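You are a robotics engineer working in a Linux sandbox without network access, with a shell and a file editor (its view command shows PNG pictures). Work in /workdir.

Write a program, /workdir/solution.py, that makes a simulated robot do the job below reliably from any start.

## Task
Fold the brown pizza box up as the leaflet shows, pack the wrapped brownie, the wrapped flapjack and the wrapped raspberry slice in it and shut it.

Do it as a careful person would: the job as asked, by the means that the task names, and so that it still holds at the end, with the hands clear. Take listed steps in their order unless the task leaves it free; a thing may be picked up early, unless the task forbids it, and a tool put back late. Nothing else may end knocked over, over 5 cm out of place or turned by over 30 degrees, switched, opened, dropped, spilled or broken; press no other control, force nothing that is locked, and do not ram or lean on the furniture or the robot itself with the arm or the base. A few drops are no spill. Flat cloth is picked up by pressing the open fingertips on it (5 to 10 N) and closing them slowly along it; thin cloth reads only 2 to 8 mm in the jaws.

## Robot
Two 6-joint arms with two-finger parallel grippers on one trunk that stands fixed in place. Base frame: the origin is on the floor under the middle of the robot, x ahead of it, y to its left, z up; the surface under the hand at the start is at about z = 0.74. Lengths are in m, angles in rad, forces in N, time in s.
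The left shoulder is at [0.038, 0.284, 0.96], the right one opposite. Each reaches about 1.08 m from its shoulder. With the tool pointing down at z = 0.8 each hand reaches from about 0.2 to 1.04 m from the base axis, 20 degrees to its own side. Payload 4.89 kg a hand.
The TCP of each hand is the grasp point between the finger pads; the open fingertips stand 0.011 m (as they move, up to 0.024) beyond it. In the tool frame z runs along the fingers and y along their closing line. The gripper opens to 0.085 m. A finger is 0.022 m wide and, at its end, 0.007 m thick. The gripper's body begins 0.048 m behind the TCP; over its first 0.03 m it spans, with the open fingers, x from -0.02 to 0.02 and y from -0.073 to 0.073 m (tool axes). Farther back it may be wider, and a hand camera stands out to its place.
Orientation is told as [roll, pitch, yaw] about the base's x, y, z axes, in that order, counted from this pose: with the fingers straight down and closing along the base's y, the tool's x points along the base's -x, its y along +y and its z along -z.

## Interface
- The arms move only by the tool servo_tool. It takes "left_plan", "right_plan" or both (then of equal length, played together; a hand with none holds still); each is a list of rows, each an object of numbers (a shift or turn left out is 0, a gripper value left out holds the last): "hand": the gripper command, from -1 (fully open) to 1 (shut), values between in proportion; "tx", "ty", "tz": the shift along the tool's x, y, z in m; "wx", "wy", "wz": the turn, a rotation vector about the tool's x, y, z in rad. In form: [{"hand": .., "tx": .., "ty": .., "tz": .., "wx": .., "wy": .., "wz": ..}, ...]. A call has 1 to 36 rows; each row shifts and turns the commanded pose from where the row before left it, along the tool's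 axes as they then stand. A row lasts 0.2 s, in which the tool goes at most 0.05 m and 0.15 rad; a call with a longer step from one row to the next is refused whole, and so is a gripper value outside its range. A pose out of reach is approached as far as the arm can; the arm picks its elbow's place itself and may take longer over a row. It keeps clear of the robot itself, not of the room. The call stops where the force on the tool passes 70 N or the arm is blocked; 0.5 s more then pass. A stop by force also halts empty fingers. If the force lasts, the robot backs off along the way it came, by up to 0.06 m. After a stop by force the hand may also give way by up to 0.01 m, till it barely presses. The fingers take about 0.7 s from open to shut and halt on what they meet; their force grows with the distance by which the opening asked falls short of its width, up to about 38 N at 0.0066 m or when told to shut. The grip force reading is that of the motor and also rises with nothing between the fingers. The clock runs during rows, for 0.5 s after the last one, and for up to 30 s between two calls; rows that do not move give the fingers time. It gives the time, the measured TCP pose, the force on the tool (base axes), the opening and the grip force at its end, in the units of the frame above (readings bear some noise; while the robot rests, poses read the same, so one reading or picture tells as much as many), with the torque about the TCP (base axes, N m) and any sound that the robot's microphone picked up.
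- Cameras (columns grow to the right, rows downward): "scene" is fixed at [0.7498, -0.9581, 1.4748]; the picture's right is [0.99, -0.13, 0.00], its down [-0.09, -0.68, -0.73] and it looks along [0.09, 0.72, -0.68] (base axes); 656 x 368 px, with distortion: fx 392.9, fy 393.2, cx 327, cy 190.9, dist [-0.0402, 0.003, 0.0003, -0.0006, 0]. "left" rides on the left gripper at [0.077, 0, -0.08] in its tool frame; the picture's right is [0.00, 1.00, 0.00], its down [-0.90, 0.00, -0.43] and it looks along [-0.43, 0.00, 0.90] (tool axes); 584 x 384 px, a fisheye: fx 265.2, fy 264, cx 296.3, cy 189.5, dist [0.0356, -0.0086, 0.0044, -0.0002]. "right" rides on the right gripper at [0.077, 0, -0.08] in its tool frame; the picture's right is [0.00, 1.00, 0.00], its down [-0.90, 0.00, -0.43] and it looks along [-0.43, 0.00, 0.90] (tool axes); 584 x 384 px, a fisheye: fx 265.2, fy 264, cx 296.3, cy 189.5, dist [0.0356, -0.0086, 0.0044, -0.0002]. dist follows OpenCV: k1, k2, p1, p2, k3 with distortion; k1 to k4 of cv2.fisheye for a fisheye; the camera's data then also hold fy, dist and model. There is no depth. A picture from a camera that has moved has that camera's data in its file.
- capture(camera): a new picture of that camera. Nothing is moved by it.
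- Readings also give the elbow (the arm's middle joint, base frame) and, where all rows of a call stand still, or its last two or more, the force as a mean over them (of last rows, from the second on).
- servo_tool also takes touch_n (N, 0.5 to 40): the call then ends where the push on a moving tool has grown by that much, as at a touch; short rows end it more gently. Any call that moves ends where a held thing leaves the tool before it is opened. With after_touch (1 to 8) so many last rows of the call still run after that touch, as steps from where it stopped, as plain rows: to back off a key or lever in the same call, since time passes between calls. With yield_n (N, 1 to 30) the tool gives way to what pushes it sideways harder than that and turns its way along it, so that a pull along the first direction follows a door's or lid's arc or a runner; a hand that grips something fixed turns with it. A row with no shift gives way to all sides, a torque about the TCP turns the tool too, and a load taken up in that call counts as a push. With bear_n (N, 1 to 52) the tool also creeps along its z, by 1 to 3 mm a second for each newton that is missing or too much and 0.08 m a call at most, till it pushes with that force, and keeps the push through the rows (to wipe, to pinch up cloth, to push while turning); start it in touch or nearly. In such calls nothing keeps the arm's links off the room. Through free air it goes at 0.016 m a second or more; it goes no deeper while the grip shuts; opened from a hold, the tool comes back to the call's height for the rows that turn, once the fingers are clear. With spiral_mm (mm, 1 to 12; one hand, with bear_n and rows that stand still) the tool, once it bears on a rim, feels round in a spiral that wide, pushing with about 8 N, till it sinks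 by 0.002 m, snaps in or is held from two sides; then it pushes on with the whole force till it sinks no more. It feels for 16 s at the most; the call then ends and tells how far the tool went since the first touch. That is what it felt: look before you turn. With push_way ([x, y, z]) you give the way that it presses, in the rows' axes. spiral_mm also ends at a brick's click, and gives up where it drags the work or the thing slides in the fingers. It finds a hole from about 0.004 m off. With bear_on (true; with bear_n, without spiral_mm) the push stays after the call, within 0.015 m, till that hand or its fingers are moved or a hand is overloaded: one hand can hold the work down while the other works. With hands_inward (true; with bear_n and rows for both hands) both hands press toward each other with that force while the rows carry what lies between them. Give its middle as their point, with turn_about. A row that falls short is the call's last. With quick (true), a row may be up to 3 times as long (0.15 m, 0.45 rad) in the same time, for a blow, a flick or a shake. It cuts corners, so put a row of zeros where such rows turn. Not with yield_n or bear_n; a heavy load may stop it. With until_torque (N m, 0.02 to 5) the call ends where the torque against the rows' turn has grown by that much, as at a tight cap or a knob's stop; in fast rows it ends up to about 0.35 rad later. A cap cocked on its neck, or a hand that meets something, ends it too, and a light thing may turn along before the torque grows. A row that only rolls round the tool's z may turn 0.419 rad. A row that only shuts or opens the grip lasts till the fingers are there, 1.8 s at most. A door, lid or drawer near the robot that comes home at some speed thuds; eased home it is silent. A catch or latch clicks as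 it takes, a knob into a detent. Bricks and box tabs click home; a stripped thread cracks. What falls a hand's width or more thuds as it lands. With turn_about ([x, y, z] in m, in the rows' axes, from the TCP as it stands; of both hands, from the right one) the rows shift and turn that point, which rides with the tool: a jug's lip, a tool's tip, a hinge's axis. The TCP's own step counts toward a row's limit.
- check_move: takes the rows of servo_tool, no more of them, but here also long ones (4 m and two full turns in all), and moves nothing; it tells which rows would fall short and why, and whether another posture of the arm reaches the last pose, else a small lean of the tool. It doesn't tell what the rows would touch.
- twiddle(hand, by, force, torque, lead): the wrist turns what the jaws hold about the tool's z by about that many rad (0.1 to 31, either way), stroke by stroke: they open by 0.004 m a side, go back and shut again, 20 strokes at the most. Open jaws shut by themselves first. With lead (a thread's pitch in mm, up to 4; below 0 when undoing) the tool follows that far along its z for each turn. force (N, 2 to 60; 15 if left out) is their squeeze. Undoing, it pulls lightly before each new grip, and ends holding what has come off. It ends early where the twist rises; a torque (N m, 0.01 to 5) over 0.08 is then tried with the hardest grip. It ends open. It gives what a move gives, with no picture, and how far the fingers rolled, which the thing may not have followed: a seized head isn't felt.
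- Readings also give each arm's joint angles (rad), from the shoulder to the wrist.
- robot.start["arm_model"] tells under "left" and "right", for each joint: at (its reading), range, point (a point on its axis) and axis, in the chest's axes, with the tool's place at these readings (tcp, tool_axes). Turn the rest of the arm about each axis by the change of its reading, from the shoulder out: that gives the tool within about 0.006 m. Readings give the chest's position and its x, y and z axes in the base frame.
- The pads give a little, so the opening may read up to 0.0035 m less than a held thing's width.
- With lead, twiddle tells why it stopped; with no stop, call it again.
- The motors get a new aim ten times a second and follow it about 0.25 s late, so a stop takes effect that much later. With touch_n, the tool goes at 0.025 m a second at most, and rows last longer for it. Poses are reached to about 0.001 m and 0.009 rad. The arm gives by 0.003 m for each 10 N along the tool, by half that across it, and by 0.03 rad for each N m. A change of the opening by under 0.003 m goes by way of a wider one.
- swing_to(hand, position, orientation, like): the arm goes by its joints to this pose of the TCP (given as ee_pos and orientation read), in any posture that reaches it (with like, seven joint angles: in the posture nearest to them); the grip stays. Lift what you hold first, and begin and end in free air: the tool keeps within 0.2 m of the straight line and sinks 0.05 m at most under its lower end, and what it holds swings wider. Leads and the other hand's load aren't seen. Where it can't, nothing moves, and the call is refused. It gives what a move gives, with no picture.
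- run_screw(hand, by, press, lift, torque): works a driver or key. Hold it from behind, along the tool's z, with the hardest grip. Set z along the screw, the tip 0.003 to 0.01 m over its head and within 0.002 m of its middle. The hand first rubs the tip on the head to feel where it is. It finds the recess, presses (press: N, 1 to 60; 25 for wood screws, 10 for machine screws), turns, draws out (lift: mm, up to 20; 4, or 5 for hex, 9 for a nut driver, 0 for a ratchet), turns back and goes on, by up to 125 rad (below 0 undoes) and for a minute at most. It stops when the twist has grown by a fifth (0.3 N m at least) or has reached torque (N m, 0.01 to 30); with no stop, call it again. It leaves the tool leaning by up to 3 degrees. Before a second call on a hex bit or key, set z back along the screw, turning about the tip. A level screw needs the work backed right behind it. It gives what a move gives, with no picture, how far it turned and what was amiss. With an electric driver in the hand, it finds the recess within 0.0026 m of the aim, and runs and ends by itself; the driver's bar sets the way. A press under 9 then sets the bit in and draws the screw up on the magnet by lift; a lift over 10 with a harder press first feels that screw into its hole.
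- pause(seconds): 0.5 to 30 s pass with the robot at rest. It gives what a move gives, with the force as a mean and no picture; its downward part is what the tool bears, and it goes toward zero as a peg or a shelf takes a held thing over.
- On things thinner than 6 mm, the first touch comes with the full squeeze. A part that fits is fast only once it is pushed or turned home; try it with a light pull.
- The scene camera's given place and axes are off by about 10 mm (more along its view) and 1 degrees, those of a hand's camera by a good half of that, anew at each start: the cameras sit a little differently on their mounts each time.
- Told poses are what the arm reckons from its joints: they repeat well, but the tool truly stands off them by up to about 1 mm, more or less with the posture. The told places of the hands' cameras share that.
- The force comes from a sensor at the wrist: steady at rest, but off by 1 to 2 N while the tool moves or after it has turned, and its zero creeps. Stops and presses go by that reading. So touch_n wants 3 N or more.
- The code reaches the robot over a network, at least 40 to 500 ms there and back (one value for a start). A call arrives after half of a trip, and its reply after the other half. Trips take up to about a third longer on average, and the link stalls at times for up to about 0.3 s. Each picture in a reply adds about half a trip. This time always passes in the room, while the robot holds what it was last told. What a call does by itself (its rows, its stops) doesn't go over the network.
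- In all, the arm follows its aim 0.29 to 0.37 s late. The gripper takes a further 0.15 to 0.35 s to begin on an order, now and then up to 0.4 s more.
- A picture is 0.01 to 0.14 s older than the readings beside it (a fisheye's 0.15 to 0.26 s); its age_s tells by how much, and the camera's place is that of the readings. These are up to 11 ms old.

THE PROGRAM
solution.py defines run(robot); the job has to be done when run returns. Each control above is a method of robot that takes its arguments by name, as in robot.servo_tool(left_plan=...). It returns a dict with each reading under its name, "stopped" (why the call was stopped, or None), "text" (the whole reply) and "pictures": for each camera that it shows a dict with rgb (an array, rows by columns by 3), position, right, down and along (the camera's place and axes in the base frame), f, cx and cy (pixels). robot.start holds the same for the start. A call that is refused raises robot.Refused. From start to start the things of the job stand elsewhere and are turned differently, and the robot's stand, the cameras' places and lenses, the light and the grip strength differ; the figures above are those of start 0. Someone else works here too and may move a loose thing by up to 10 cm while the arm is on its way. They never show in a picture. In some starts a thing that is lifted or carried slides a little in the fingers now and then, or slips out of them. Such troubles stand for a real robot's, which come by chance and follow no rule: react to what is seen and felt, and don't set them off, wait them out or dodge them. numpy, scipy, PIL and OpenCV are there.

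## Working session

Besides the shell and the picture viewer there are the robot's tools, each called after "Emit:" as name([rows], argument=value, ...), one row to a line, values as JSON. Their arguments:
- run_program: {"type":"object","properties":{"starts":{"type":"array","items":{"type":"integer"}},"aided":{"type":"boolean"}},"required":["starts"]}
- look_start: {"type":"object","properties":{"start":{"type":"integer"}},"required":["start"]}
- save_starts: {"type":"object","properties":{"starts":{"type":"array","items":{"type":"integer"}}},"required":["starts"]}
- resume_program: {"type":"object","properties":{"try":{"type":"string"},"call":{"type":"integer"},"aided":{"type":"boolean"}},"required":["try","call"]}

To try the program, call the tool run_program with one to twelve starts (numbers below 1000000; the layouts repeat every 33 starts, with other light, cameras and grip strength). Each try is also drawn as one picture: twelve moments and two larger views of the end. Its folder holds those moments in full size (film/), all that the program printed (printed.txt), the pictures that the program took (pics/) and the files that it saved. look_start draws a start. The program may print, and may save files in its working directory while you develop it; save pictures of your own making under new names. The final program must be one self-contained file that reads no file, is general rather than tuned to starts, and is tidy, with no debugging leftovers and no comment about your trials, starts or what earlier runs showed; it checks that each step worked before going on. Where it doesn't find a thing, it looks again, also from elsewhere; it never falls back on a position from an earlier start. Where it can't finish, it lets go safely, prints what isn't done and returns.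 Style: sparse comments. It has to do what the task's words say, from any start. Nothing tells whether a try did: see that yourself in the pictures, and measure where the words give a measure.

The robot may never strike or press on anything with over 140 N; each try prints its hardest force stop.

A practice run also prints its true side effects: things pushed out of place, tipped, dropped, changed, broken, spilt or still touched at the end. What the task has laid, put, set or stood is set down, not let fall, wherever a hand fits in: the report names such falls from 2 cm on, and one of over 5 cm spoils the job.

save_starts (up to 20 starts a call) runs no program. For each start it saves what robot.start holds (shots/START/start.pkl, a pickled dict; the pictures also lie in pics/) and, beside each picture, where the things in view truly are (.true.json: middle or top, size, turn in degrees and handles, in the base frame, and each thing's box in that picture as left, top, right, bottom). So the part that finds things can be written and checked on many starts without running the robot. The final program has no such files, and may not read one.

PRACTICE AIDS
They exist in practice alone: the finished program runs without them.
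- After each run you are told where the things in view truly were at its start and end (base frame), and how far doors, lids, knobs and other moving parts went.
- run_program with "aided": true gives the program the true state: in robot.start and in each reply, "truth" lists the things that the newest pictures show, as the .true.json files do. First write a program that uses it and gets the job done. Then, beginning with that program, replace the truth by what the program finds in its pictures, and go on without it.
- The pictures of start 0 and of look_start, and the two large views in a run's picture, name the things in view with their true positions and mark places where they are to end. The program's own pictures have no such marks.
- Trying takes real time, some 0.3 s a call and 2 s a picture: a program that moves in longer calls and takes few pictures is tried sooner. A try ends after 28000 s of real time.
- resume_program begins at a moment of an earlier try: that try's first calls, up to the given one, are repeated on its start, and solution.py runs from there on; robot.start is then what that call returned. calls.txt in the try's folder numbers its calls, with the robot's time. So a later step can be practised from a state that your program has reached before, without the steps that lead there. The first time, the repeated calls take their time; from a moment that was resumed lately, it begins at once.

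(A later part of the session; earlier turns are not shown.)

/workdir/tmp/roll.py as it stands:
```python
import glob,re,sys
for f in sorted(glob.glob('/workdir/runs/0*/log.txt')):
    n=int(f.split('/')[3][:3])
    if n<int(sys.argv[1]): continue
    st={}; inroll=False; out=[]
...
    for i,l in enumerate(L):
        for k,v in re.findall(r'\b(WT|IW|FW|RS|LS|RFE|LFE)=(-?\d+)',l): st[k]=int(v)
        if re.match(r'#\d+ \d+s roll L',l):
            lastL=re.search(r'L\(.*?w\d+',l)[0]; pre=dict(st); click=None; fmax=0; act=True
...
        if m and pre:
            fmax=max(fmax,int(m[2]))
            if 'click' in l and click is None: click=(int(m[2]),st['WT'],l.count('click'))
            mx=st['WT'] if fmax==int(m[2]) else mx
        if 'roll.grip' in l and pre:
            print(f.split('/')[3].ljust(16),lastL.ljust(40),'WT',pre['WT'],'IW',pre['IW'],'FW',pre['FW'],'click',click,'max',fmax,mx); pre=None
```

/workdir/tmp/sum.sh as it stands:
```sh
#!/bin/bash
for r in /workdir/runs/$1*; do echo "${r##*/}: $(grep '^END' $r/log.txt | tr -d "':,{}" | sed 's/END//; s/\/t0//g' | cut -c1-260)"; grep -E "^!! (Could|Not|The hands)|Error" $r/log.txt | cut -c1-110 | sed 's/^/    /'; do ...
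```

Emit:
run_program(starts=[556,559,563,571,581,590], aided=true)

```text
start 556: the program ran to its end; ended at 1052 s after 569 calls; force stops 0; side effects: none; picture: runs/055_start556/film.png
truly, at the start (base frame, m): brown pizza box middle [0.805, -0.194, 0.741], turned -163.0 degrees; wrapped brownie middle [0.945, 0.203, 0.751], turned 29.0 degrees; brown pizza box inside top [0.806, -0.196, 0.743], turned -163.0 degrees; wrapped flapjack middle [0.763, 0.089, 0.751], turned -91.0 degrees; wrapped raspberry slice middle [0.974, 0.069, 0.751], turned 172.0 degrees; brown pizza box right side middle [0.694, -0.229, 0.741], turned to 0.0 degrees (shut 90.0, open 0.0); brown pizza box right back ear middle [0.73, -0.345, 0.741], turned to 0.0 degrees (shut 90.0, open 0.0); brown pizza box right front ear middle [0.657, -0.112, 0.741], turned to -0.0 degrees (shut 90.0, open 0.0); brown pizza box back wall middle [0.842, -0.311, 0.741], turned to -0.0 degrees (shut 90.0, open 0.0); brown pizza box right lid wing middle [0.776, -0.458, 0.741], turned to 0.0 degrees (shut 90.0, open 0.0); brown pizza box front wall middle [0.769, -0.077, 0.741], turned to -0.0 degrees (shut 90.0, open 0.0); brown pizza box wall top middle [0.76, -0.05, 0.741], turned to -0.0 degrees (shut 90.0, open 0.0); brown pizza box inner wall middle [0.752, -0.023, 0.741], turned to 0.0 degrees (shut 90.0, open 0.0); brown pizza box lid middle [0.877, -0.422, 0.741], turned to 0.0 degrees (shut 90.0, open 0.0)
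truly, at the end (base frame, m): brown pizza box middle [0.747, -0.007, 0.741], turned 179.0 degrees; brown pizza box right back ear middle [0.682, -0.099, 0.767], turned to 89.6 degrees (shut 90.0, open 0.0); brown pizza box wall top middle [0.749, 0.087, 0.792], turned to 92.3 degrees (shut 90.0, open 0.0); brown pizza box back wall middle [0.745, -0.105, 0.767], turned to 87.5 degrees (shut 90.0, open 0.0); brown pizza box front wall middle [0.749, 0.09, 0.767], turned to 89.4 degrees (shut 90.0, open 0.0)
truly, parts that move: brown pizza box right side turns from 90 (shut) to 0 (open) degrees: 0 at the start, -0.2 to 141.9 on the way, 89.5 at the end; brown pizza box right back ear turns from 90 (shut) to 0 (open) degrees: 0 at the start, -16.1 to 154.5 on the way, 89.6 at the end; brown pizza box right front ear turns from 90 (shut) to 0 (open) degrees: -0 at the start, -16.1 to 154.3 on the way, 89.6 at the end; brown pizza box back wall turns from 90 (shut) to 0 (open) degrees: -0 at the start, -1 to 90.5 on the way, 87.5 at the end; brown pizza box right lid wing turns from 90 (shut) to 0 (open) degrees: 0 at the start, 0 to 156.4 on the way, 89.2 at the end; brown pizza box front wall turns from 90 (shut) to 0 (open) degrees: -0 at the start, -0.1 to 90.5 on the way, 89.4 at the end; brown pizza box wall top turns from 90 (shut) to 0 (open) degrees: -0 at the start, -0 to 94.9 on the way, 92.3 at the end; brown pizza box inner wall turns from 90 (shut) to 0 (open) degrees: 0 at the start, 0 to 129.1 on the way, 86.9 at the end
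The box is folded, packed and shut.

start 559: the program ran to its end; ended at 1051 s after 562 calls; force stops 0; side effects: none; picture: runs/055_start559/film.png
truly, at the start (base frame, m): brown pizza box middle [0.797, -0.177, 0.741], turned -175.0 degrees; wrapped brownie middle [0.715, 0.356, 0.751], turned 70.0 degrees; brown pizza box inside top [0.797, -0.178, 0.743], turned -175.0 degrees; wrapped flapjack middle [0.869, 0.124, 0.751], turned 4.0 degrees; wrapped raspberry slice middle [1.035, 0.15, 0.751], turned -173.0 degrees; brown pizza box right side middle [0.68, -0.186, 0.741], turned to 0.0 degrees (shut 90.0, open 0.0); brown pizza box right front ear middle [0.67, -0.064, 0.741], turned to -0.0 degrees (shut 90.0, open 0.0); brown pizza box right back ear middle [0.69, -0.307, 0.741], turned to 0.0 degrees (shut 90.0, open 0.0); brown pizza box front wall middle [0.787, -0.055, 0.741], turned to -0.0 degrees (shut 90.0, open 0.0); brown pizza box wall top middle [0.785, -0.026, 0.741], turned to -0.0 degrees (shut 90.0, open 0.0); brown pizza box back wall middle [0.807, -0.299, 0.741], turned to -0.0 degrees (shut 90.0, open 0.0); brown pizza box inner wall middle [0.783, 0.002, 0.741], turned to 0.0 degrees (shut 90.0, open 0.0); brown pizza box right lid wing middle [0.709, -0.427, 0.741], turned to 0.0 degrees (shut 90.0, open 0.0)
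truly, at the end (base frame, m): brown pizza box middle [0.744, -0.008, 0.741], turned 179.0 degrees; brown pizza box right back ear middle [0.679, -0.101, 0.767], turned to 89.9 degrees (shut 90.0, open 0.0); brown pizza box wall top middle [0.745, 0.085, 0.792], turned to 92.1 degrees (shut 90.0, open 0.0); brown pizza box back wall middle [0.742, -0.106, 0.767], turned to 87.6 degrees (shut 90.0, open 0.0); brown pizza box front wall middle [0.745, 0.089, 0.767], turned to 89.4 degrees (shut 90.0, open 0.0); brown pizza box inner wall middle [0.745, 0.081, 0.767], turned to 87.1 degrees (shut 90.0, open 0.0)
truly, parts that move: brown pizza box right side turns from 90 (shut) to 0 (open) degrees: 0 at the start, 0 to 142.6 on the way, 89.5 at the end; brown pizza box right front ear turns from 90 (shut) to 0 (open) degrees: -0 at the start, -18 to 154.1 on the way, 89.6 at the end; brown pizza box right back ear turns from 90 (shut) to 0 (open) degrees: 0 at the start, -18 to 156.3 on the way, 89.9 at the end; brown pizza box front wall turns from 90 (shut) to 0 (open) degrees: -0 at the start, -0.1 to 90.6 on the way, 89.4 at the end; brown pizza box wall top turns from 90 (shut) to 0 (open) degrees: -0 at the start, -0 to 94.9 on the way, 92.1 at the end; brown pizza box back wall turns from 90 (shut) to 0 (open) degrees: -0 at the start, -1.1 to 90.5 on the way, 87.6 at the end; brown pizza box inner wall turns from 90 (shut) to 0 (open) degrees: 0 at the start, 0 to 125.9 on the way, 87.1 at the end; brown pizza box right lid wing turns from 90 (shut) to 0 (open) degrees: 0 at the start, 0 to 155.8 on the way, 90.1 at the end
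The box is folded, packed and shut.

start 563: the program ran to its end; ended at 1093 s after 561 calls; force stops 0; side effects: none; picture: runs/055_start563/film.png
truly, at the start (base frame, m): brown pizza box middle [0.821, -0.167, 0.741], turned -177.0 degrees; wrapped brownie middle [0.71, 0.342, 0.751], turned 36.0 degrees; brown pizza box inside top [0.821, -0.168, 0.743], turned -177.0 degrees; wrapped flapjack middle [0.77, 0.162, 0.751], turned -17.0 degrees; wrapped raspberry slice middle [0.949, 0.169, 0.751], turned 3.0 degrees; brown pizza box right side middle [0.704, -0.174, 0.741], turned to 0.0 degrees (shut 90.0, open 0.0); brown pizza box right back ear middle [0.711, -0.295, 0.741], turned to 0.0 degrees (shut 90.0, open 0.0); brown pizza box right front ear middle [0.697, -0.051, 0.741], turned to -0.0 degrees (shut 90.0, open 0.0); brown pizza box inner wall middle [0.811, 0.012, 0.741], turned to 0.0 degrees (shut 90.0, open 0.0); brown pizza box right lid wing middle [0.728, -0.415, 0.741], turned to 0.0 degrees (shut 90.0, open 0.0); brown pizza box wall top middle [0.812, -0.016, 0.741], turned to -0.0 degrees (shut 90.0, open 0.0); brown pizza box back wall middle [0.828, -0.289, 0.741], turned to -0.0 degrees (shut 90.0, open 0.0); brown pizza box front wall middle [0.814, -0.045, 0.741], turned to -0.0 degrees (shut 90.0, open 0.0); brown pizza box lid middle [0.835, -0.406, 0.741], turned to 0.0 degrees (shut 90.0, open 0.0)
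truly, at the end (base frame, m): brown pizza box wall top middle [0.744, 0.088, 0.792], turned to 91.8 degrees (shut 90.0, open 0.0); brown pizza box back wall middle [0.743, -0.104, 0.767], turned to 87.5 degrees (shut 90.0, open 0.0); brown pizza box front wall middle [0.744, 0.091, 0.767], turned to 89.4 degrees (shut 90.0, open 0.0); brown pizza box inner wall middle [0.744, 0.084, 0.767], turned to 87.4 degrees (shut 90.0, open 0.0); brown pizza box lid flap middle [0.744, 0.079, 0.771], turned to 87.0 degrees (shut 90.0, open 0.0)
truly, parts that move: brown pizza box right side turns from 90 (shut) to 0 (open) degrees: 0 at the start, 0 to 143.1 on the way, 89.5 at the end; brown pizza box right back ear turns from 90 (shut) to 0 (open) degrees: 0 at the start, -19.3 to 156.9 on the way, 89.8 at the end; brown pizza box right front ear turns from 90 (shut) to 0 (open) degrees: -0 at the start, -19.3 to 155.3 on the way, 89.6 at the end; brown pizza box inner wall turns from 90 (shut) to 0 (open) degrees: 0 at the start, 0 to 132.7 on the way, 87.4 at the end; brown pizza box right lid wing turns from 90 (shut) to 0 (open) degrees: 0 at the start, 0 to 154.8 on the way, 90.3 at the end; brown pizza box wall top turns from 90 (shut) to 0 (open) degrees: -0 at the start, -0.1 to 94.9 on the way, 91.8 at the end; brown pizza box back wall turns from 90 (shut) to 0 (open) degrees: -0 at the start, -0.9 to 90.5 on the way, 87.5 at the end; brown pizza box front wall turns from 90 (shut) to 0 (open) degrees: -0 at the start, -0.1 to 90.6 on the way, 89.4 at the end
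The box is folded, packed and shut.

start 571: the program ran to its end; ended at 1043 s after 584 calls; force stops 0; side effects: none; picture: runs/055_start571/film.png
truly, at the start (base frame, m): brown pizza box middle [0.752, -0.263, 0.741], turned 169.0 degrees; wrapped brownie middle [0.672, 0.09, 0.751], turned 142.0 degrees; brown pizza box inside top [0.752, -0.265, 0.743], turned 169.0 degrees; wrapped flapjack middle [0.818, 0.07, 0.751], turned -78.0 degrees; wrapped raspberry slice middle [0.943, 0.091, 0.751], turned 24.0 degrees; brown pizza box right back ear middle [0.613, -0.359, 0.741], turned to 0.0 degrees (shut 90.0, open 0.0); brown pizza box right side middle [0.637, -0.24, 0.741], turned to 0.0 degrees (shut 90.0, open 0.0); brown pizza box back wall middle [0.728, -0.383, 0.741], turned to -0.0 degrees (shut 90.0, open 0.0); brown pizza box right lid wing middle [0.599, -0.48, 0.741], turned to 0.0 degrees (shut 90.0, open 0.0); brown pizza box lid middle [0.705, -0.497, 0.741], turned to 0.0 degrees (shut 90.0, open 0.0); brown pizza box right front ear middle [0.662, -0.12, 0.741], turned to -0.0 degrees (shut 90.0, open 0.0); brown pizza box left back ear middle [0.843, -0.405, 0.741], turned to 0.0 degrees (shut 90.0, open 0.0); brown pizza box left lid wing middle [0.809, -0.522, 0.741], turned to 0.0 degrees (shut 90.0, open 0.0); brown pizza box lid flap middle [0.682, -0.608, 0.741], turned to 0.0 degrees (shut 90.0, open 0.0); brown pizza box left side middle [0.867, -0.286, 0.741], turned to 0.0 degrees (shut 90.0, open 0.0); brown pizza box front wall middle [0.776, -0.143, 0.741], turned to -0.0 degrees (shut 90.0, open 0.0)
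truly, at the end (base frame, m): brown pizza box wall top middle [0.749, 0.091, 0.792], turned to 92.0 degrees (shut 90.0, open 0.0); brown pizza box back wall middle [0.745, -0.1, 0.767], turned to 87.5 degrees (shut 90.0, open 0.0); brown pizza box front wall middle [0.749, 0.094, 0.767], turned to 89.4 degrees (shut 90.0, open 0.0); brown pizza box lid flap middle [0.748, 0.082, 0.773], turned to 87.5 degrees (shut 90.0, open 0.0); brown pizza box inner wall middle [0.748, 0.087, 0.767], turned to 87.2 degrees (shut 90.0, open 0.0)
truly, parts that move: brown pizza box right back ear turns from 90 (shut) to 0 (open) degrees: 0 at the start, -17.8 to 154.4 on the way, 89.4 at the end; brown pizza box right side turns from 90 (shut) to 0 (open) degrees: 0 at the start, 0 to 142.5 on the way, 89.5 at the end; brown pizza box back wall turns from 90 (shut) to 0 (open) degrees: -0 at the start, -1.2 to 90.5 on the way, 87.5 at the end; brown pizza box right lid wing turns from 90 (shut) to 0 (open) degrees: 0 at the start, 0 to 155.6 on the way, 88.8 at the end; brown pizza box lid turns from 90 (shut) to 0 (open) degrees: 0 at the start, -2.3 to 92.1 on the way, 92.1 at the end; brown pizza box right front ear turns from 90 (shut) to 0 (open) degrees: -0 at the start, -17.8 to 153.4 on the way, 89.6 at the end; brown pizza box left back ear turns from 90 (shut) to 0 (open) degrees: 0 at the start, -13.4 to 154.8 on the way, 89.4 at the end; brown pizza box left lid wing turns from 90 (shut) to 0 (open) degrees: 0 at the start, 0 to 156.1 on the way, 92.9 at the end
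The box is folded, packed and shut.

start 581: the program ran to its end; ended at 1130 s after 568 calls; force stops 0; side effects: none; picture: runs/055_start581/film.png
truly, at the start (base frame, m): brown pizza box middle [0.777, -0.172, 0.741], turned -160.0 degrees; wrapped brownie middle [0.722, 0.151, 0.751], turned -13.0 degrees; brown pizza box inside top [0.778, -0.174, 0.743], turned -160.0 degrees; wrapped flapjack middle [0.784, 0.257, 0.751], turned -158.0 degrees; wrapped raspberry slice middle [0.841, 0.128, 0.751], turned 87.0 degrees; brown pizza box right back ear middle [0.709, -0.326, 0.741], turned to 0.0 degrees (shut 90.0, open 0.0); brown pizza box right side middle [0.667, -0.212, 0.741], turned to 0.0 degrees (shut 90.0, open 0.0); brown pizza box right lid wing middle [0.759, -0.437, 0.741], turned to 0.0 degrees (shut 90.0, open 0.0); brown pizza box right front ear middle [0.625, -0.097, 0.741], turned to -0.0 degrees (shut 90.0, open 0.0); brown pizza box inner wall middle [0.716, -0.003, 0.741], turned to 0.0 degrees (shut 90.0, open 0.0); brown pizza box back wall middle [0.819, -0.287, 0.741], turned to -0.0 degrees (shut 90.0, open 0.0); brown pizza box wall top middle [0.725, -0.03, 0.741], turned to -0.0 degrees (shut 90.0, open 0.0); brown pizza box lid middle [0.859, -0.397, 0.741], turned to 0.0 degrees (shut 90.0, open 0.0); brown pizza box front wall middle [0.735, -0.057, 0.741], turned to -0.0 degrees (shut 90.0, open 0.0)
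truly, at the end (base frame, m): brown pizza box middle [0.744, -0.005, 0.741], turned 180.0 degrees; brown pizza box wall top middle [0.745, 0.089, 0.792], turned to 92.4 degrees (shut 90.0, open 0.0); brown pizza box back wall middle [0.743, -0.102, 0.767], turned to 87.5 degrees (shut 90.0, open 0.0); brown pizza box front wall middle [0.745, 0.092, 0.767], turned to 89.5 degrees (shut 90.0, open 0.0); brown pizza box inner wall middle [0.745, 0.085, 0.767], turned to 86.8 degrees (shut 90.0, open 0.0); brown pizza box lid flap middle [0.744, 0.081, 0.771], turned to 87.0 degrees (shut 90.0, open 0.0)
truly, parts that move: brown pizza box right back ear turns from 90 (shut) to 0 (open) degrees: 0 at the start, -14.8 to 157 on the way, 89.7 at the end; brown pizza box right side turns from 90 (shut) to 0 (open) degrees: 0 at the start, 0 to 141.7 on the way, 89.6 at the end; brown pizza box right lid wing turns from 90 (shut) to 0 (open) degrees: 0 at the start, 0 to 153.8 on the way, 88.7 at the end; brown pizza box right front ear turns from 90 (shut) to 0 (open) degrees: -0 at the start, -14.8 to 153.1 on the way, 89.6 at the end; brown pizza box inner wall turns from 90 (shut) to 0 (open) degrees: 0 at the start, -0.1 to 126.6 on the way, 86.8 at the end; brown pizza box back wall turns from 90 (shut) to 0 (open) degrees: -0 at the start, -1.1 to 90.5 on the way, 87.5 at the end; brown pizza box wall top turns from 90 (shut) to 0 (open) degrees: -0 at the start, -0.1 to 94.9 on the way, 92.4 at the end; brown pizza box lid turns from 90 (shut) to 0 (open) degrees: 0 at the start, -2.2 to 92.7 on the way, 92.7 at the end
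The box is folded, packed and shut.

start 590: the program ran to its end; ended at 1045 s after 514 calls; force stops 0; side effects: none; picture: runs/055_start590/film.png
truly, at the start (base frame, m): brown pizza box middle [0.74, -0.139, 0.741], turned 179.0 degrees; wrapped brownie middle [0.676, 0.226, 0.751], turned 152.0 degrees; brown pizza box inside top [0.74, -0.141, 0.743], turned 179.0 degrees; wrapped flapjack middle [0.891, 0.317, 0.751], turned 137.0 degrees; wrapped raspberry slice middle [0.852, 0.176, 0.751], turned -73.0 degrees; brown pizza box back wall middle [0.738, -0.262, 0.741], turned to -0.0 degrees (shut 90.0, open 0.0); brown pizza box right back ear middle [0.621, -0.259, 0.741], turned to 0.0 degrees (shut 90.0, open 0.0); brown pizza box lid middle [0.736, -0.379, 0.741], turned to 0.0 degrees (shut 90.0, open 0.0); brown pizza box right lid wing middle [0.629, -0.38, 0.741], turned to 0.0 degrees (shut 90.0, open 0.0); brown pizza box left back ear middle [0.855, -0.263, 0.741], turned to 0.0 degrees (shut 90.0, open 0.0); brown pizza box left lid wing middle [0.843, -0.384, 0.741], turned to 0.0 degrees (shut 90.0, open 0.0); brown pizza box right side middle [0.623, -0.138, 0.741], turned to 0.0 degrees (shut 90.0, open 0.0); brown pizza box lid flap middle [0.735, -0.491, 0.741], turned to 0.0 degrees (shut 90.0, open 0.0); brown pizza box left side middle [0.857, -0.141, 0.741], turned to 0.0 degrees (shut 90.0, open 0.0); brown pizza box front wall middle [0.742, -0.017, 0.741], turned to -0.0 degrees (shut 90.0, open 0.0); brown pizza box right front ear middle [0.625, -0.015, 0.741], turned to -0.0 degrees (shut 90.0, open 0.0)
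truly, at the end (base frame, m): brown pizza box middle [0.745, -0.004, 0.741], turned 179.0 degrees; brown pizza box wall top middle [0.747, 0.089, 0.792], turned to 92.2 degrees (shut 90.0, open 0.0); brown pizza box back wall middle [0.743, -0.102, 0.767], turned to 87.5 degrees (shut 90.0, open 0.0); brown pizza box front wall middle [0.747, 0.092, 0.767], turned to 89.4 degrees (shut 90.0, open 0.0); brown pizza box inner wall middle [0.747, 0.085, 0.767], turned to 87.0 degrees (shut 90.0, open 0.0); brown pizza box lid flap middle [0.747, 0.081, 0.771], turned to 87.0 degrees (shut 90.0, open 0.0)
truly, parts that move: brown pizza box back wall turns from 90 (shut) to 0 (open) degrees: -0 at the start, -1.1 to 90.5 on the way, 87.5 at the end; brown pizza box right back ear turns from 90 (shut) to 0 (open) degrees: 0 at the start, -17.9 to 154.9 on the way, 89.7 at the end; brown pizza box lid turns from 90 (shut) to 0 (open) degrees: 0 at the start, -2.5 to 92.7 on the way, 92.7 at the end; brown pizza box right lid wing turns from 90 (shut) to 0 (open) degrees: 0 at the start, 0 to 156.9 on the way, 88.4 at the end; brown pizza box left back ear turns from 90 (shut) to 0 (open) degrees: 0 at the start, -13.2 to 154.2 on the way, 89.4 at the end; brown pizza box left lid wing turns from 90 (shut) to 0 (open) degrees: 0 at the start, 0 to 156.2 on the way, 93.1 at the end; brown pizza box right side turns from 90 (shut) to 0 (open) degrees: 0 at the start, 0 to 142.6 on the way, 89.6 at the end; brown pizza box lid flap turns from 90 (shut) to 0 (open) degrees: 0 at the start, 0 to 110.1 on the way, 87 at the end
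The box is folded, packed and shut.
```

```bash
cd /workdir; tmp/sum.sh 055; python3 tmp/roll.py 55; grep -E "angle (back|lid)" runs/055*/log.txt | cut -c6-; grep -E "shut.lower" runs/055*/log.txt | cut -c6-150
```

```text
055_start556:  box (747-7741)-1 brow (74840754)-1 flap (746-8754)-180 rasp (747-64754)179 RS 90 RBE 90 RFE 90 BW 88 RW 89 FW 89 WT 92 IW 87 LID 92 LS 90 LBE 89 LFE 90 LW 93 FLAP 87
055_start559:  box (744-8741)-1 brow (74543754)-1 flap (744-11754)-2 rasp (741-66754)179 RS 90 RFE 90 RBE 90 FW 89 WT 92 BW 88 IW 87 RW 90 LID 93 LBE 90 LS 90 LW 93 LFE 90 FLAP 87
055_start563:  box (744-6741)0 brow (74347754)-1 flap (743-6754)0 rasp (742-65754)-1 RS 90 RBE 90 RFE 90 IW 87 RW 90 WT 92 BW 88 FW 89 LID 93 LBE 90 LS 90 LFE 90 LW 93 FLAP 87
055_start571:  box (747-3741)-1 brow (74747754)179 flap (746-7754)-1 rasp (745-60754)-1 RBE 89 RS 90 BW 88 RW 89 LID 92 RFE 90 LBE 89 LW 93 FLAP 88 LS 90 FW 89 WT 92 IW 87 LFE 90
055_start581:  box (744-5741)0 brow (74446754)-1 flap (743-10754)179 rasp (742-61754)179 RBE 90 RS 90 RW 89 RFE 90 IW 87 BW 88 WT 92 LID 93 FW 90 LBE 89 LS 90 LW 93 LFE 90 FLAP 87
055_start590:  box (745-4741)-1 brow (74542754)179 flap (744-6754)179 rasp (743-60754)-1 BW 88 RBE 90 LID 93 RW 88 LBE 89 LW 93 RS 90 FLAP 87 LS 90 FW 89 RFE 90 IW 87 WT 92 LFE 90
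055_start556     L(-45.7,94.7,16.8) F(-1,3,7) w9          WT 59 IW 121 FW 90 click (30, 80, 2) max 38 82
055_start559     L(-45.5,93.0,17.0) F(-0,-4,6) w9         WT 58 IW 121 FW 90 click (48, 81, 2) max 48 81
055_start563     L(-45.9,93.8,16.2) F(-1,-1,6) w9         WT 57 IW 122 FW 91 click (32, 80, 2) max 36 81
055_start571     L(-45.8,93.0,16.1) F(-0,-6,5) w9         WT 58 IW 121 FW 90 click (48, 80, 2) max 48 80
055_start581     L(-45.4,94.0,16.3) F(-2,2,8) w9          WT 58 IW 121 FW 90 click (48, 81, 2) max 48 81
055_start590     L(-45.4,94.0,19.0) F(-3,6,8) w11         WT 54 IW 122 FW 90 click (26, 80, 2) max 36 82
055_start556/log.txt:   angle back 24.0 true 25.6
055_start556/log.txt:   angle back 48.0 true 46.7
055_start556/log.txt:   angle lid 90.0 true 92.2
055_start559/log.txt:   angle back 24.0 true 25.2
055_start559/log.txt:   angle back 51.0 true 47.0
055_start559/log.txt:   angle lid 90.0 true 93.0
055_start563/log.txt:   angle back 24.0 true 24.9
055_start563/log.txt:   angle back 48.0 true 46.2
055_start563/log.txt:   angle lid 90.0 true 92.6
055_start571/log.txt:   angle back 24.0 true 25.1
055_start571/log.txt:   angle back 48.0 true 46.4
055_start571/log.txt:   angle lid 90.0 true 92.1
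055_start581/log.txt:   angle back 24.0 true 26.6
055_start581/log.txt:   angle back 51.0 true 47.2
055_start581/log.txt:   angle lid 90.0 true 92.7
055_start590/log.txt:   angle back 21.0 true 23.5
055_start590/log.txt:   angle back 48.0 true 46.6
055_start590/log.txt:   angle lid 90.0 true 92.7
055_start556/log.txt:#554 1017s shut.lower L(0.1,65.5,55.7) F(0,-0,1) w85 FLAP=90 BW=89 LID=90
055_start559/log.txt:#548 1017s shut.lower L(-0.5,65.3,56.3) F(-1,-0,1) w85 FLAP=87
055_start563/log.txt:#548 1060s shut.lower L(0.6,66.0,55.4) F(-1,-1,1) w85 brow=(743,47,754)-1/t0 FLAP=89 LID=91
055_start571/log.txt:#570 1010s shut.lower L(0.1,66.0,56.8) F(1,-0,1) w85
055_start581/log.txt:#554 1095s shut.lower L(0.6,65.7,56.0) F(-0,-0,0) w85
055_start590/log.txt:#500 1009s shut.lower L(-0.1,66.2,55.9) F(1,-0,0) w85 FLAP=89
```

```bash
cd /workdir && for s in 559 571 581; do grep -E "roll" runs/055_start$s/log.txt | sed -n '11,32p' | cut -c1-130 | grep -vE "travel|settle"; echo; done
```

```text
#264 522s roll L(-45.1,88.3,21.2) F(2,-8,0) w18 WT=38 IW=124
#265 524s roll L(-45.2,90.7,20.3) F(-0,-2,-1) w27 WT=40 IW=120 stop 2 (left hand): the held thing left the tool;  one
#266 524s roll L(-45.2,91.0,18.4) F(1,-8,3) w12 IW=124 WT=49 RS=88 LS=88
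#267 526s roll L(-45.5,93.0,17.0) F(-0,-4,6) w9 IW=121 WT=58
#268 527s roll.rise.shift R(-2.1,-48.1,61.8) F(-0,-0,-0) w85 box=(747,-74,742)1/t0 IW=120 WT=59
#270 529s roll.shift L(-44.7,93.4,17.0) F(-5,1,18) w9
#272 533s roll.thumb R(64.1,87.5,61.0) F(-0,-0,1) w0 box=(747,-73,742)1/t0
#273 535s roll.thumb R(64.6,87.9,54.9) F(-1,-2,4) w0 IW=119
#274 536s roll.thumb R(64.7,88.1,54.6) F(-1,-1,8) w0 BW=-1
#275 537s roll.thumb R(64.7,88.1,54.4) F(-3,-2,14) w0 box=(748,-73,742)1/t0
#276 538s roll.thumb R(64.9,88.0,54.5) F(-4,-3,19) w0 WT=61
#277 539s roll.thumb R(65.0,88.2,54.3) F(-6,-3,24) w0 box=(748,-73,742)1/t1 IW=118
#278 540s roll.thumb R(65.0,88.2,54.2) F(-7,-4,30) w0 WT=62
#279 541s roll.thumb R(65.2,88.4,54.0) F(-9,-4,35) w0 box=(748,-73,743)1/t1 IW=116 WT=63
#280 542s roll.thumb R(65.0,88.5,53.8) F(-10,-5,38) w0 IW=114 WT=66
#281 543s roll.thumb R(65.3,88.2,52.7) F(-11,-6,42) w0 IW=104 WT=76 LS=89 RS=89
#282 544s roll.thumb R(65.3,88.3,52.2) F(-13,-6,48) w0 IW=100 WT=81 heard: click, click
#283 546s roll.thumb R(65.0,88.4,89.6) F(0,-0,-1) w0 box=(748,-73,742)1/t0 IW=99 BW=0
#284 549s roll.grip L(-45.0,93.9,17.2) F(-1,-0,-0) w39 box=(748,-72,742)1/t0 WT=80
#285 550s roll.rise.shift L(-45.8,94.2,107.7) F(-1,1,0) w39

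#301 561s roll L(-45.9,89.3,22.3) F(1,-3,4) w18 WT=43 IW=121 RS=87 LS=87
#302 563s roll L(-45.8,90.8,17.1) F(1,-4,1) w13 WT=52 RS=88 LS=88 stop 2 (left hand): the held thing left the tool;  one
#303 564s roll L(-46.0,93.0,16.9) F(2,-7,2) w13 IW=122 WT=53 FW=91
#304 566s roll L(-45.8,93.0,16.1) F(-0,-6,5) w9 IW=121 WT=58 FW=90
#305 567s roll.rise.shift R(-2.0,-47.4,62.9) F(0,-0,-0) w85 box=(748,-77,742)0/t0 IW=120 WT=59
#307 569s roll.shift L(-44.6,94.7,15.9) F(-3,-1,18) w9 WT=60
#309 573s roll.thumb R(64.1,88.1,60.6) F(1,0,0) w0 IW=119
#310 574s roll.thumb R(63.7,87.9,55.0) F(1,0,2) w0
#311 576s roll.thumb R(63.7,88.0,54.6) F(-0,-1,9) w0
#312 576s roll.thumb R(63.7,88.3,54.3) F(-1,-1,14) w0 WT=61
#313 577s roll.thumb R(63.8,88.3,54.2) F(-2,-2,18) w0
#314 578s roll.thumb R(63.8,88.5,54.2) F(-4,-2,23) w0 IW=118 BW=-1
#315 579s roll.thumb R(63.8,88.6,54.0) F(-5,-3,28) w0 WT=62
#316 580s roll.thumb R(64.1,88.5,53.8) F(-8,-2,33) w0 IW=116 WT=63
#317 581s roll.thumb R(64.3,88.6,53.5) F(-9,-4,39) w0 box=(748,-76,742)0/t1 IW=114 WT=66
#318 582s roll.thumb R(64.2,88.2,53.3) F(-10,-5,42) w0 box=(749,-76,742)0/t1 IW=110 WT=70
#319 583s roll.thumb R(64.2,88.0,52.2) F(-12,-6,48) w0 IW=100 WT=80 LS=89 RS=89 heard: click, click
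#320 584s roll.thumb R(64.0,88.1,90.1) F(0,-0,-0) w0 box=(749,-76,742)0/t0 WT=81 BW=0
#321 587s roll.grip L(-45.6,94.8,16.1) F(1,-0,0) w39 box=(749,-76,741)0/t0 WT=79
#322 588s roll.rise.shift L(-46.6,94.6,107.5) F(1,0,-0) w39

#283 589s roll L(-46.0,88.7,23.6) F(-0,-2,7) w20 WT=34 RS=87 LS=87
#284 591s roll L(-45.8,92.1,18.4) F(-1,-3,6) w13 WT=50 IW=122
#285 593s roll L(-45.4,94.0,16.3) F(-2,2,8) w9 IW=121 WT=58 RS=88 LS=88
#286 594s roll.rise.shift R(-1.3,-45.1,20.3) F(-1,-0,1) w85 box=(746,-75,742)1/t0 IW=120 WT=59 stop 2 (right hand): the held thing
#287 596s roll.rise.shift R(-0.2,-45.2,82.8) F(-0,0,-0) w85 box=(747,-75,742)1/t0
#289 598s roll.shift L(-44.3,92.8,16.0) F(-2,1,10) w9
#291 603s roll.thumb R(64.0,87.2,59.3) F(-1,1,0) w0
#292 604s roll.thumb R(63.7,87.0,55.1) F(-1,-1,4) w0
#293 605s roll.thumb R(63.8,87.1,54.8) F(-2,-1,11) w0 IW=119
#294 606s roll.thumb R(63.8,87.3,54.7) F(-4,-1,16) w0
#295 607s roll.thumb R(63.8,87.6,54.8) F(-6,-3,21) w0 WT=61 BW=-1
#296 608s roll.thumb R(63.8,87.8,54.7) F(-7,-3,25) w0
#297 610s roll.thumb R(63.9,88.0,54.7) F(-8,-3,30) w0 box=(747,-75,742)1/t1 IW=118
#298 611s roll.thumb R(64.1,88.0,54.6) F(-11,-2,35) w0 box=(748,-75,742)1/t1 WT=62
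#299 612s roll.thumb R(64.4,87.9,54.3) F(-11,-4,40) w0 box=(748,-75,743)1/t1 IW=116 WT=64
#300 613s roll.thumb R(64.3,87.5,53.1) F(-14,-4,45) w0 IW=106 WT=74 LS=89 RS=89
#301 614s roll.thumb R(64.6,87.7,52.6) F(-12,-5,48) w0 IW=100 WT=81 heard: click, click
#302 615s roll.thumb R(64.0,87.0,88.7) F(-1,0,-0) w0 box=(748,-75,742)1/t0 IW=99 BW=0
#303 619s roll.grip L(-44.4,92.5,16.8) F(0,-1,0) w39 box=(748,-74,742)1/t0 IW=100 WT=80
#304 620s roll.rise.shift L(-44.9,93.1,110.6) F(-0,-0,-1) w39
```

```bash
cd /workdir && ls && cat mk.sh && wc -l dev/*.py && grep -n "def thumb" -A60 dev/fold.py
```

```text
__pycache__
build.sh
dev
dev_039
dev_043
geo.py
last.sh
mk.sh
mont.py
ov.py
pics
runs
shots
sol_046.py
solution.py
start0
tmp
#!/bin/bash
# mk.sh final | mk.sh dev [LAST] [RUN STEP]
cd /workdir/dev; P="core.py model.py sight.py scene.py handle.py fold.py main.py"
if [ "$1" = final ]; then cat $P > ../solution.py; else
 { cat $P; echo; echo "LAST = ${2:-99}"; if [ -n "$3" ]; then echo "RESUME = ('$3', $4)"; grep "== step $4 " ../runs/$3/log.txt >&2; else echo "RESUME = None"; fi; cat aid.py; [ -f hack.py ] && cat hack.py; } > ../solution.py; fi
python3 -m py_compile ../solution.py && wc -l ../solution.py
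   95 dev/aid.py
  248 dev/core.py
  316 dev/fold.py
  284 dev/handle.py
   68 dev/main.py
  130 dev/model.py
  145 dev/scene.py
  224 dev/sight.py
 1510 total
130:    def thumb(self, x, newtons):
131-        """Press on the top of the front wall, and harder while its tabs have not clicked."""
132-        arms = self.arms
133-        pose = lambda z: self.pose((x, 88, z), 270, (0, -20))
134-        arms.travel("right", pose(72), self.scene.air(110))
135-        zero = arms.force("right")[2]
136-        for z in (60, 54, *range(50, 25, -3)):
137-            arms.follow("right", [pose(z)], step=0.004)
138-            if arms.force("right")[2] - zero > (newtons if arms.clicks >= 2 else 45):
139-                break
140-        arms.follow("right", [pose(60), pose(90)])
141-
142-    def roll(self):
143-        """Roll the inner wall over into the tray, squeeze the two walls together and press the tabs home."""
144-        scene, arms = self.scene, self.arms
145-        if "right" not in arms.bearing:
146-            scene.watch("left", 200)
147-            self.hold("right", 0, -48)
148-        pad = lambda y, z, lean=22, gap=48: self.pose((-46, y, z), 180, (-6, lean), gap, (0, -1))
149-        arms.travel("left", pad(192, 110), scene.air())
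150-        arms.follow("left", [pad(192, 56)])
151-        over = [(153, 60), (126, 66), (102, 70), (80, 72), (58, 69)]
152-        down = [pad(y, z, lean, (99.5 - y) / unit(lean)[0]) for y, z, lean in [
153-            (55, 57, 22), (58, 47, 22), (63, 38, 20), (69, 30, 16), (76, 24, 10), (82, 20, 4), (88, 16, 0)]]
154-        arms.follow("left", [pad(*point) for point in over], step=0.008)
155-        for pose in down:
156-            arms.follow("left", [pose] * 2, step=0.005)
157-        arms.follow("left", [self.pose((-46, 93.2, 14), 180, (-6, 0), 4)] * 4)
158-        arms.rise("right", scene.air(95))
159-        arms.shift("left", -0.005 * UP)
160-        self.thumb(64, 33)
161-        if arms.clicks < 2:
162-            arms.follow("left", [*down[-2::-1], pad(58, 69), pad(58, 110, gap=OPEN)], step=0.005)
163-            for hinge, rest in (("front", 52), ("top", 38), ("inner", 74)):
164-                scene.expect(hinge, rest, 20)
165-            raise Trouble("the tabs did not click into their slots")
166-        arms.grip("left", 40)
167-        arms.rise("left", scene.air())
168-        arms.settle("left")
169-        for hinge, angle in (("front", 90), ("top", 87), ("inner", 93), (("side", -1), 89), (("side", 1), 89),
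170-                             (("ear", -1, 1), 90), (("ear", 1, 1), 90)):
171-            scene.expect(hinge, angle, 1.5)
172-        scene.watch("left", 200)
173-        self.thumb(-10, 38)
174-        scene.watch("right")
175-        scene.check(30)
176-
177-    def wing(self, sx):
178-        self.scene.watch("right", -380)
179-        self.hold("left", 22 if sx < 0 else -10, -200, 22)
180-        self.bend((sx * WING_X, -280), (sx, 0), WING, 270, 160, 10)
181-        self.confirm("right", -350, ("wing", sx), 92, 80)
182-
183-    def flap(self):
184-        """Bent only so far that it springs against the front wall and keeps the lid shut."""
185-        self.scene.watch("right", -380)
186-        self.hold("left", 0, -188, 25)
187-        self.bend((0, -LID_FRONT), (0, -1), FLAP, 180, 108, 5, 18)
188-        self.confirm("right", -350, "flap", 55, 42, 8)
189-
190-    def steady(self):
```

```bash
cd /workdir; cat tmp/roll.py; cat tmp/sum.sh
```

```text
import glob,re,sys
for f in sorted(glob.glob('/workdir/runs/0*/log.txt')):
    n=int(f.split('/')[3][:3])
    if n<int(sys.argv[1]): continue
    st={}; inroll=False; out=[]
    L=open(f).read().split('\n'); lastL=None; pre=None; click=None; fmax=0; mx=0
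    for i,l in enumerate(L):
        for k,v in re.findall(r'\b(WT|IW|FW|RS|LS|RFE|LFE)=(-?\d+)',l): st[k]=int(v)
        if re.match(r'#\d+ \d+s roll L',l):
            lastL=re.search(r'L\(.*?w\d+',l)[0]; pre=dict(st); click=None; fmax=0; act=True
        m=re.match(r'#\d+ \d+s roll(?:.thumb)? R\((\d+).*? F\([^,]*,[^,]*,(-?\d+)\)',l)
        if m and pre:
            fmax=max(fmax,int(m[2]))
            if 'click' in l and click is None: click=(int(m[2]),st['WT'],l.count('click'))
            mx=st['WT'] if fmax==int(m[2]) else mx
        if 'roll.grip' in l and pre:
            print(f.split('/')[3].ljust(16),lastL.ljust(40),'WT',pre['WT'],'IW',pre['IW'],'FW',pre['FW'],'click',click,'max',fmax,mx); pre=None
#!/bin/bash
for r in /workdir/runs/$1*; do echo "${r##*/}: $(grep '^END' $r/log.txt | tr -d "':,{}" | sed 's/END//; s/\/t0//g' | cut -c1-260)"; grep -E "^!! (Could|Not|The hands)|Error" $r/log.txt | cut -c1-110 | sed 's/^/    /'; done
```

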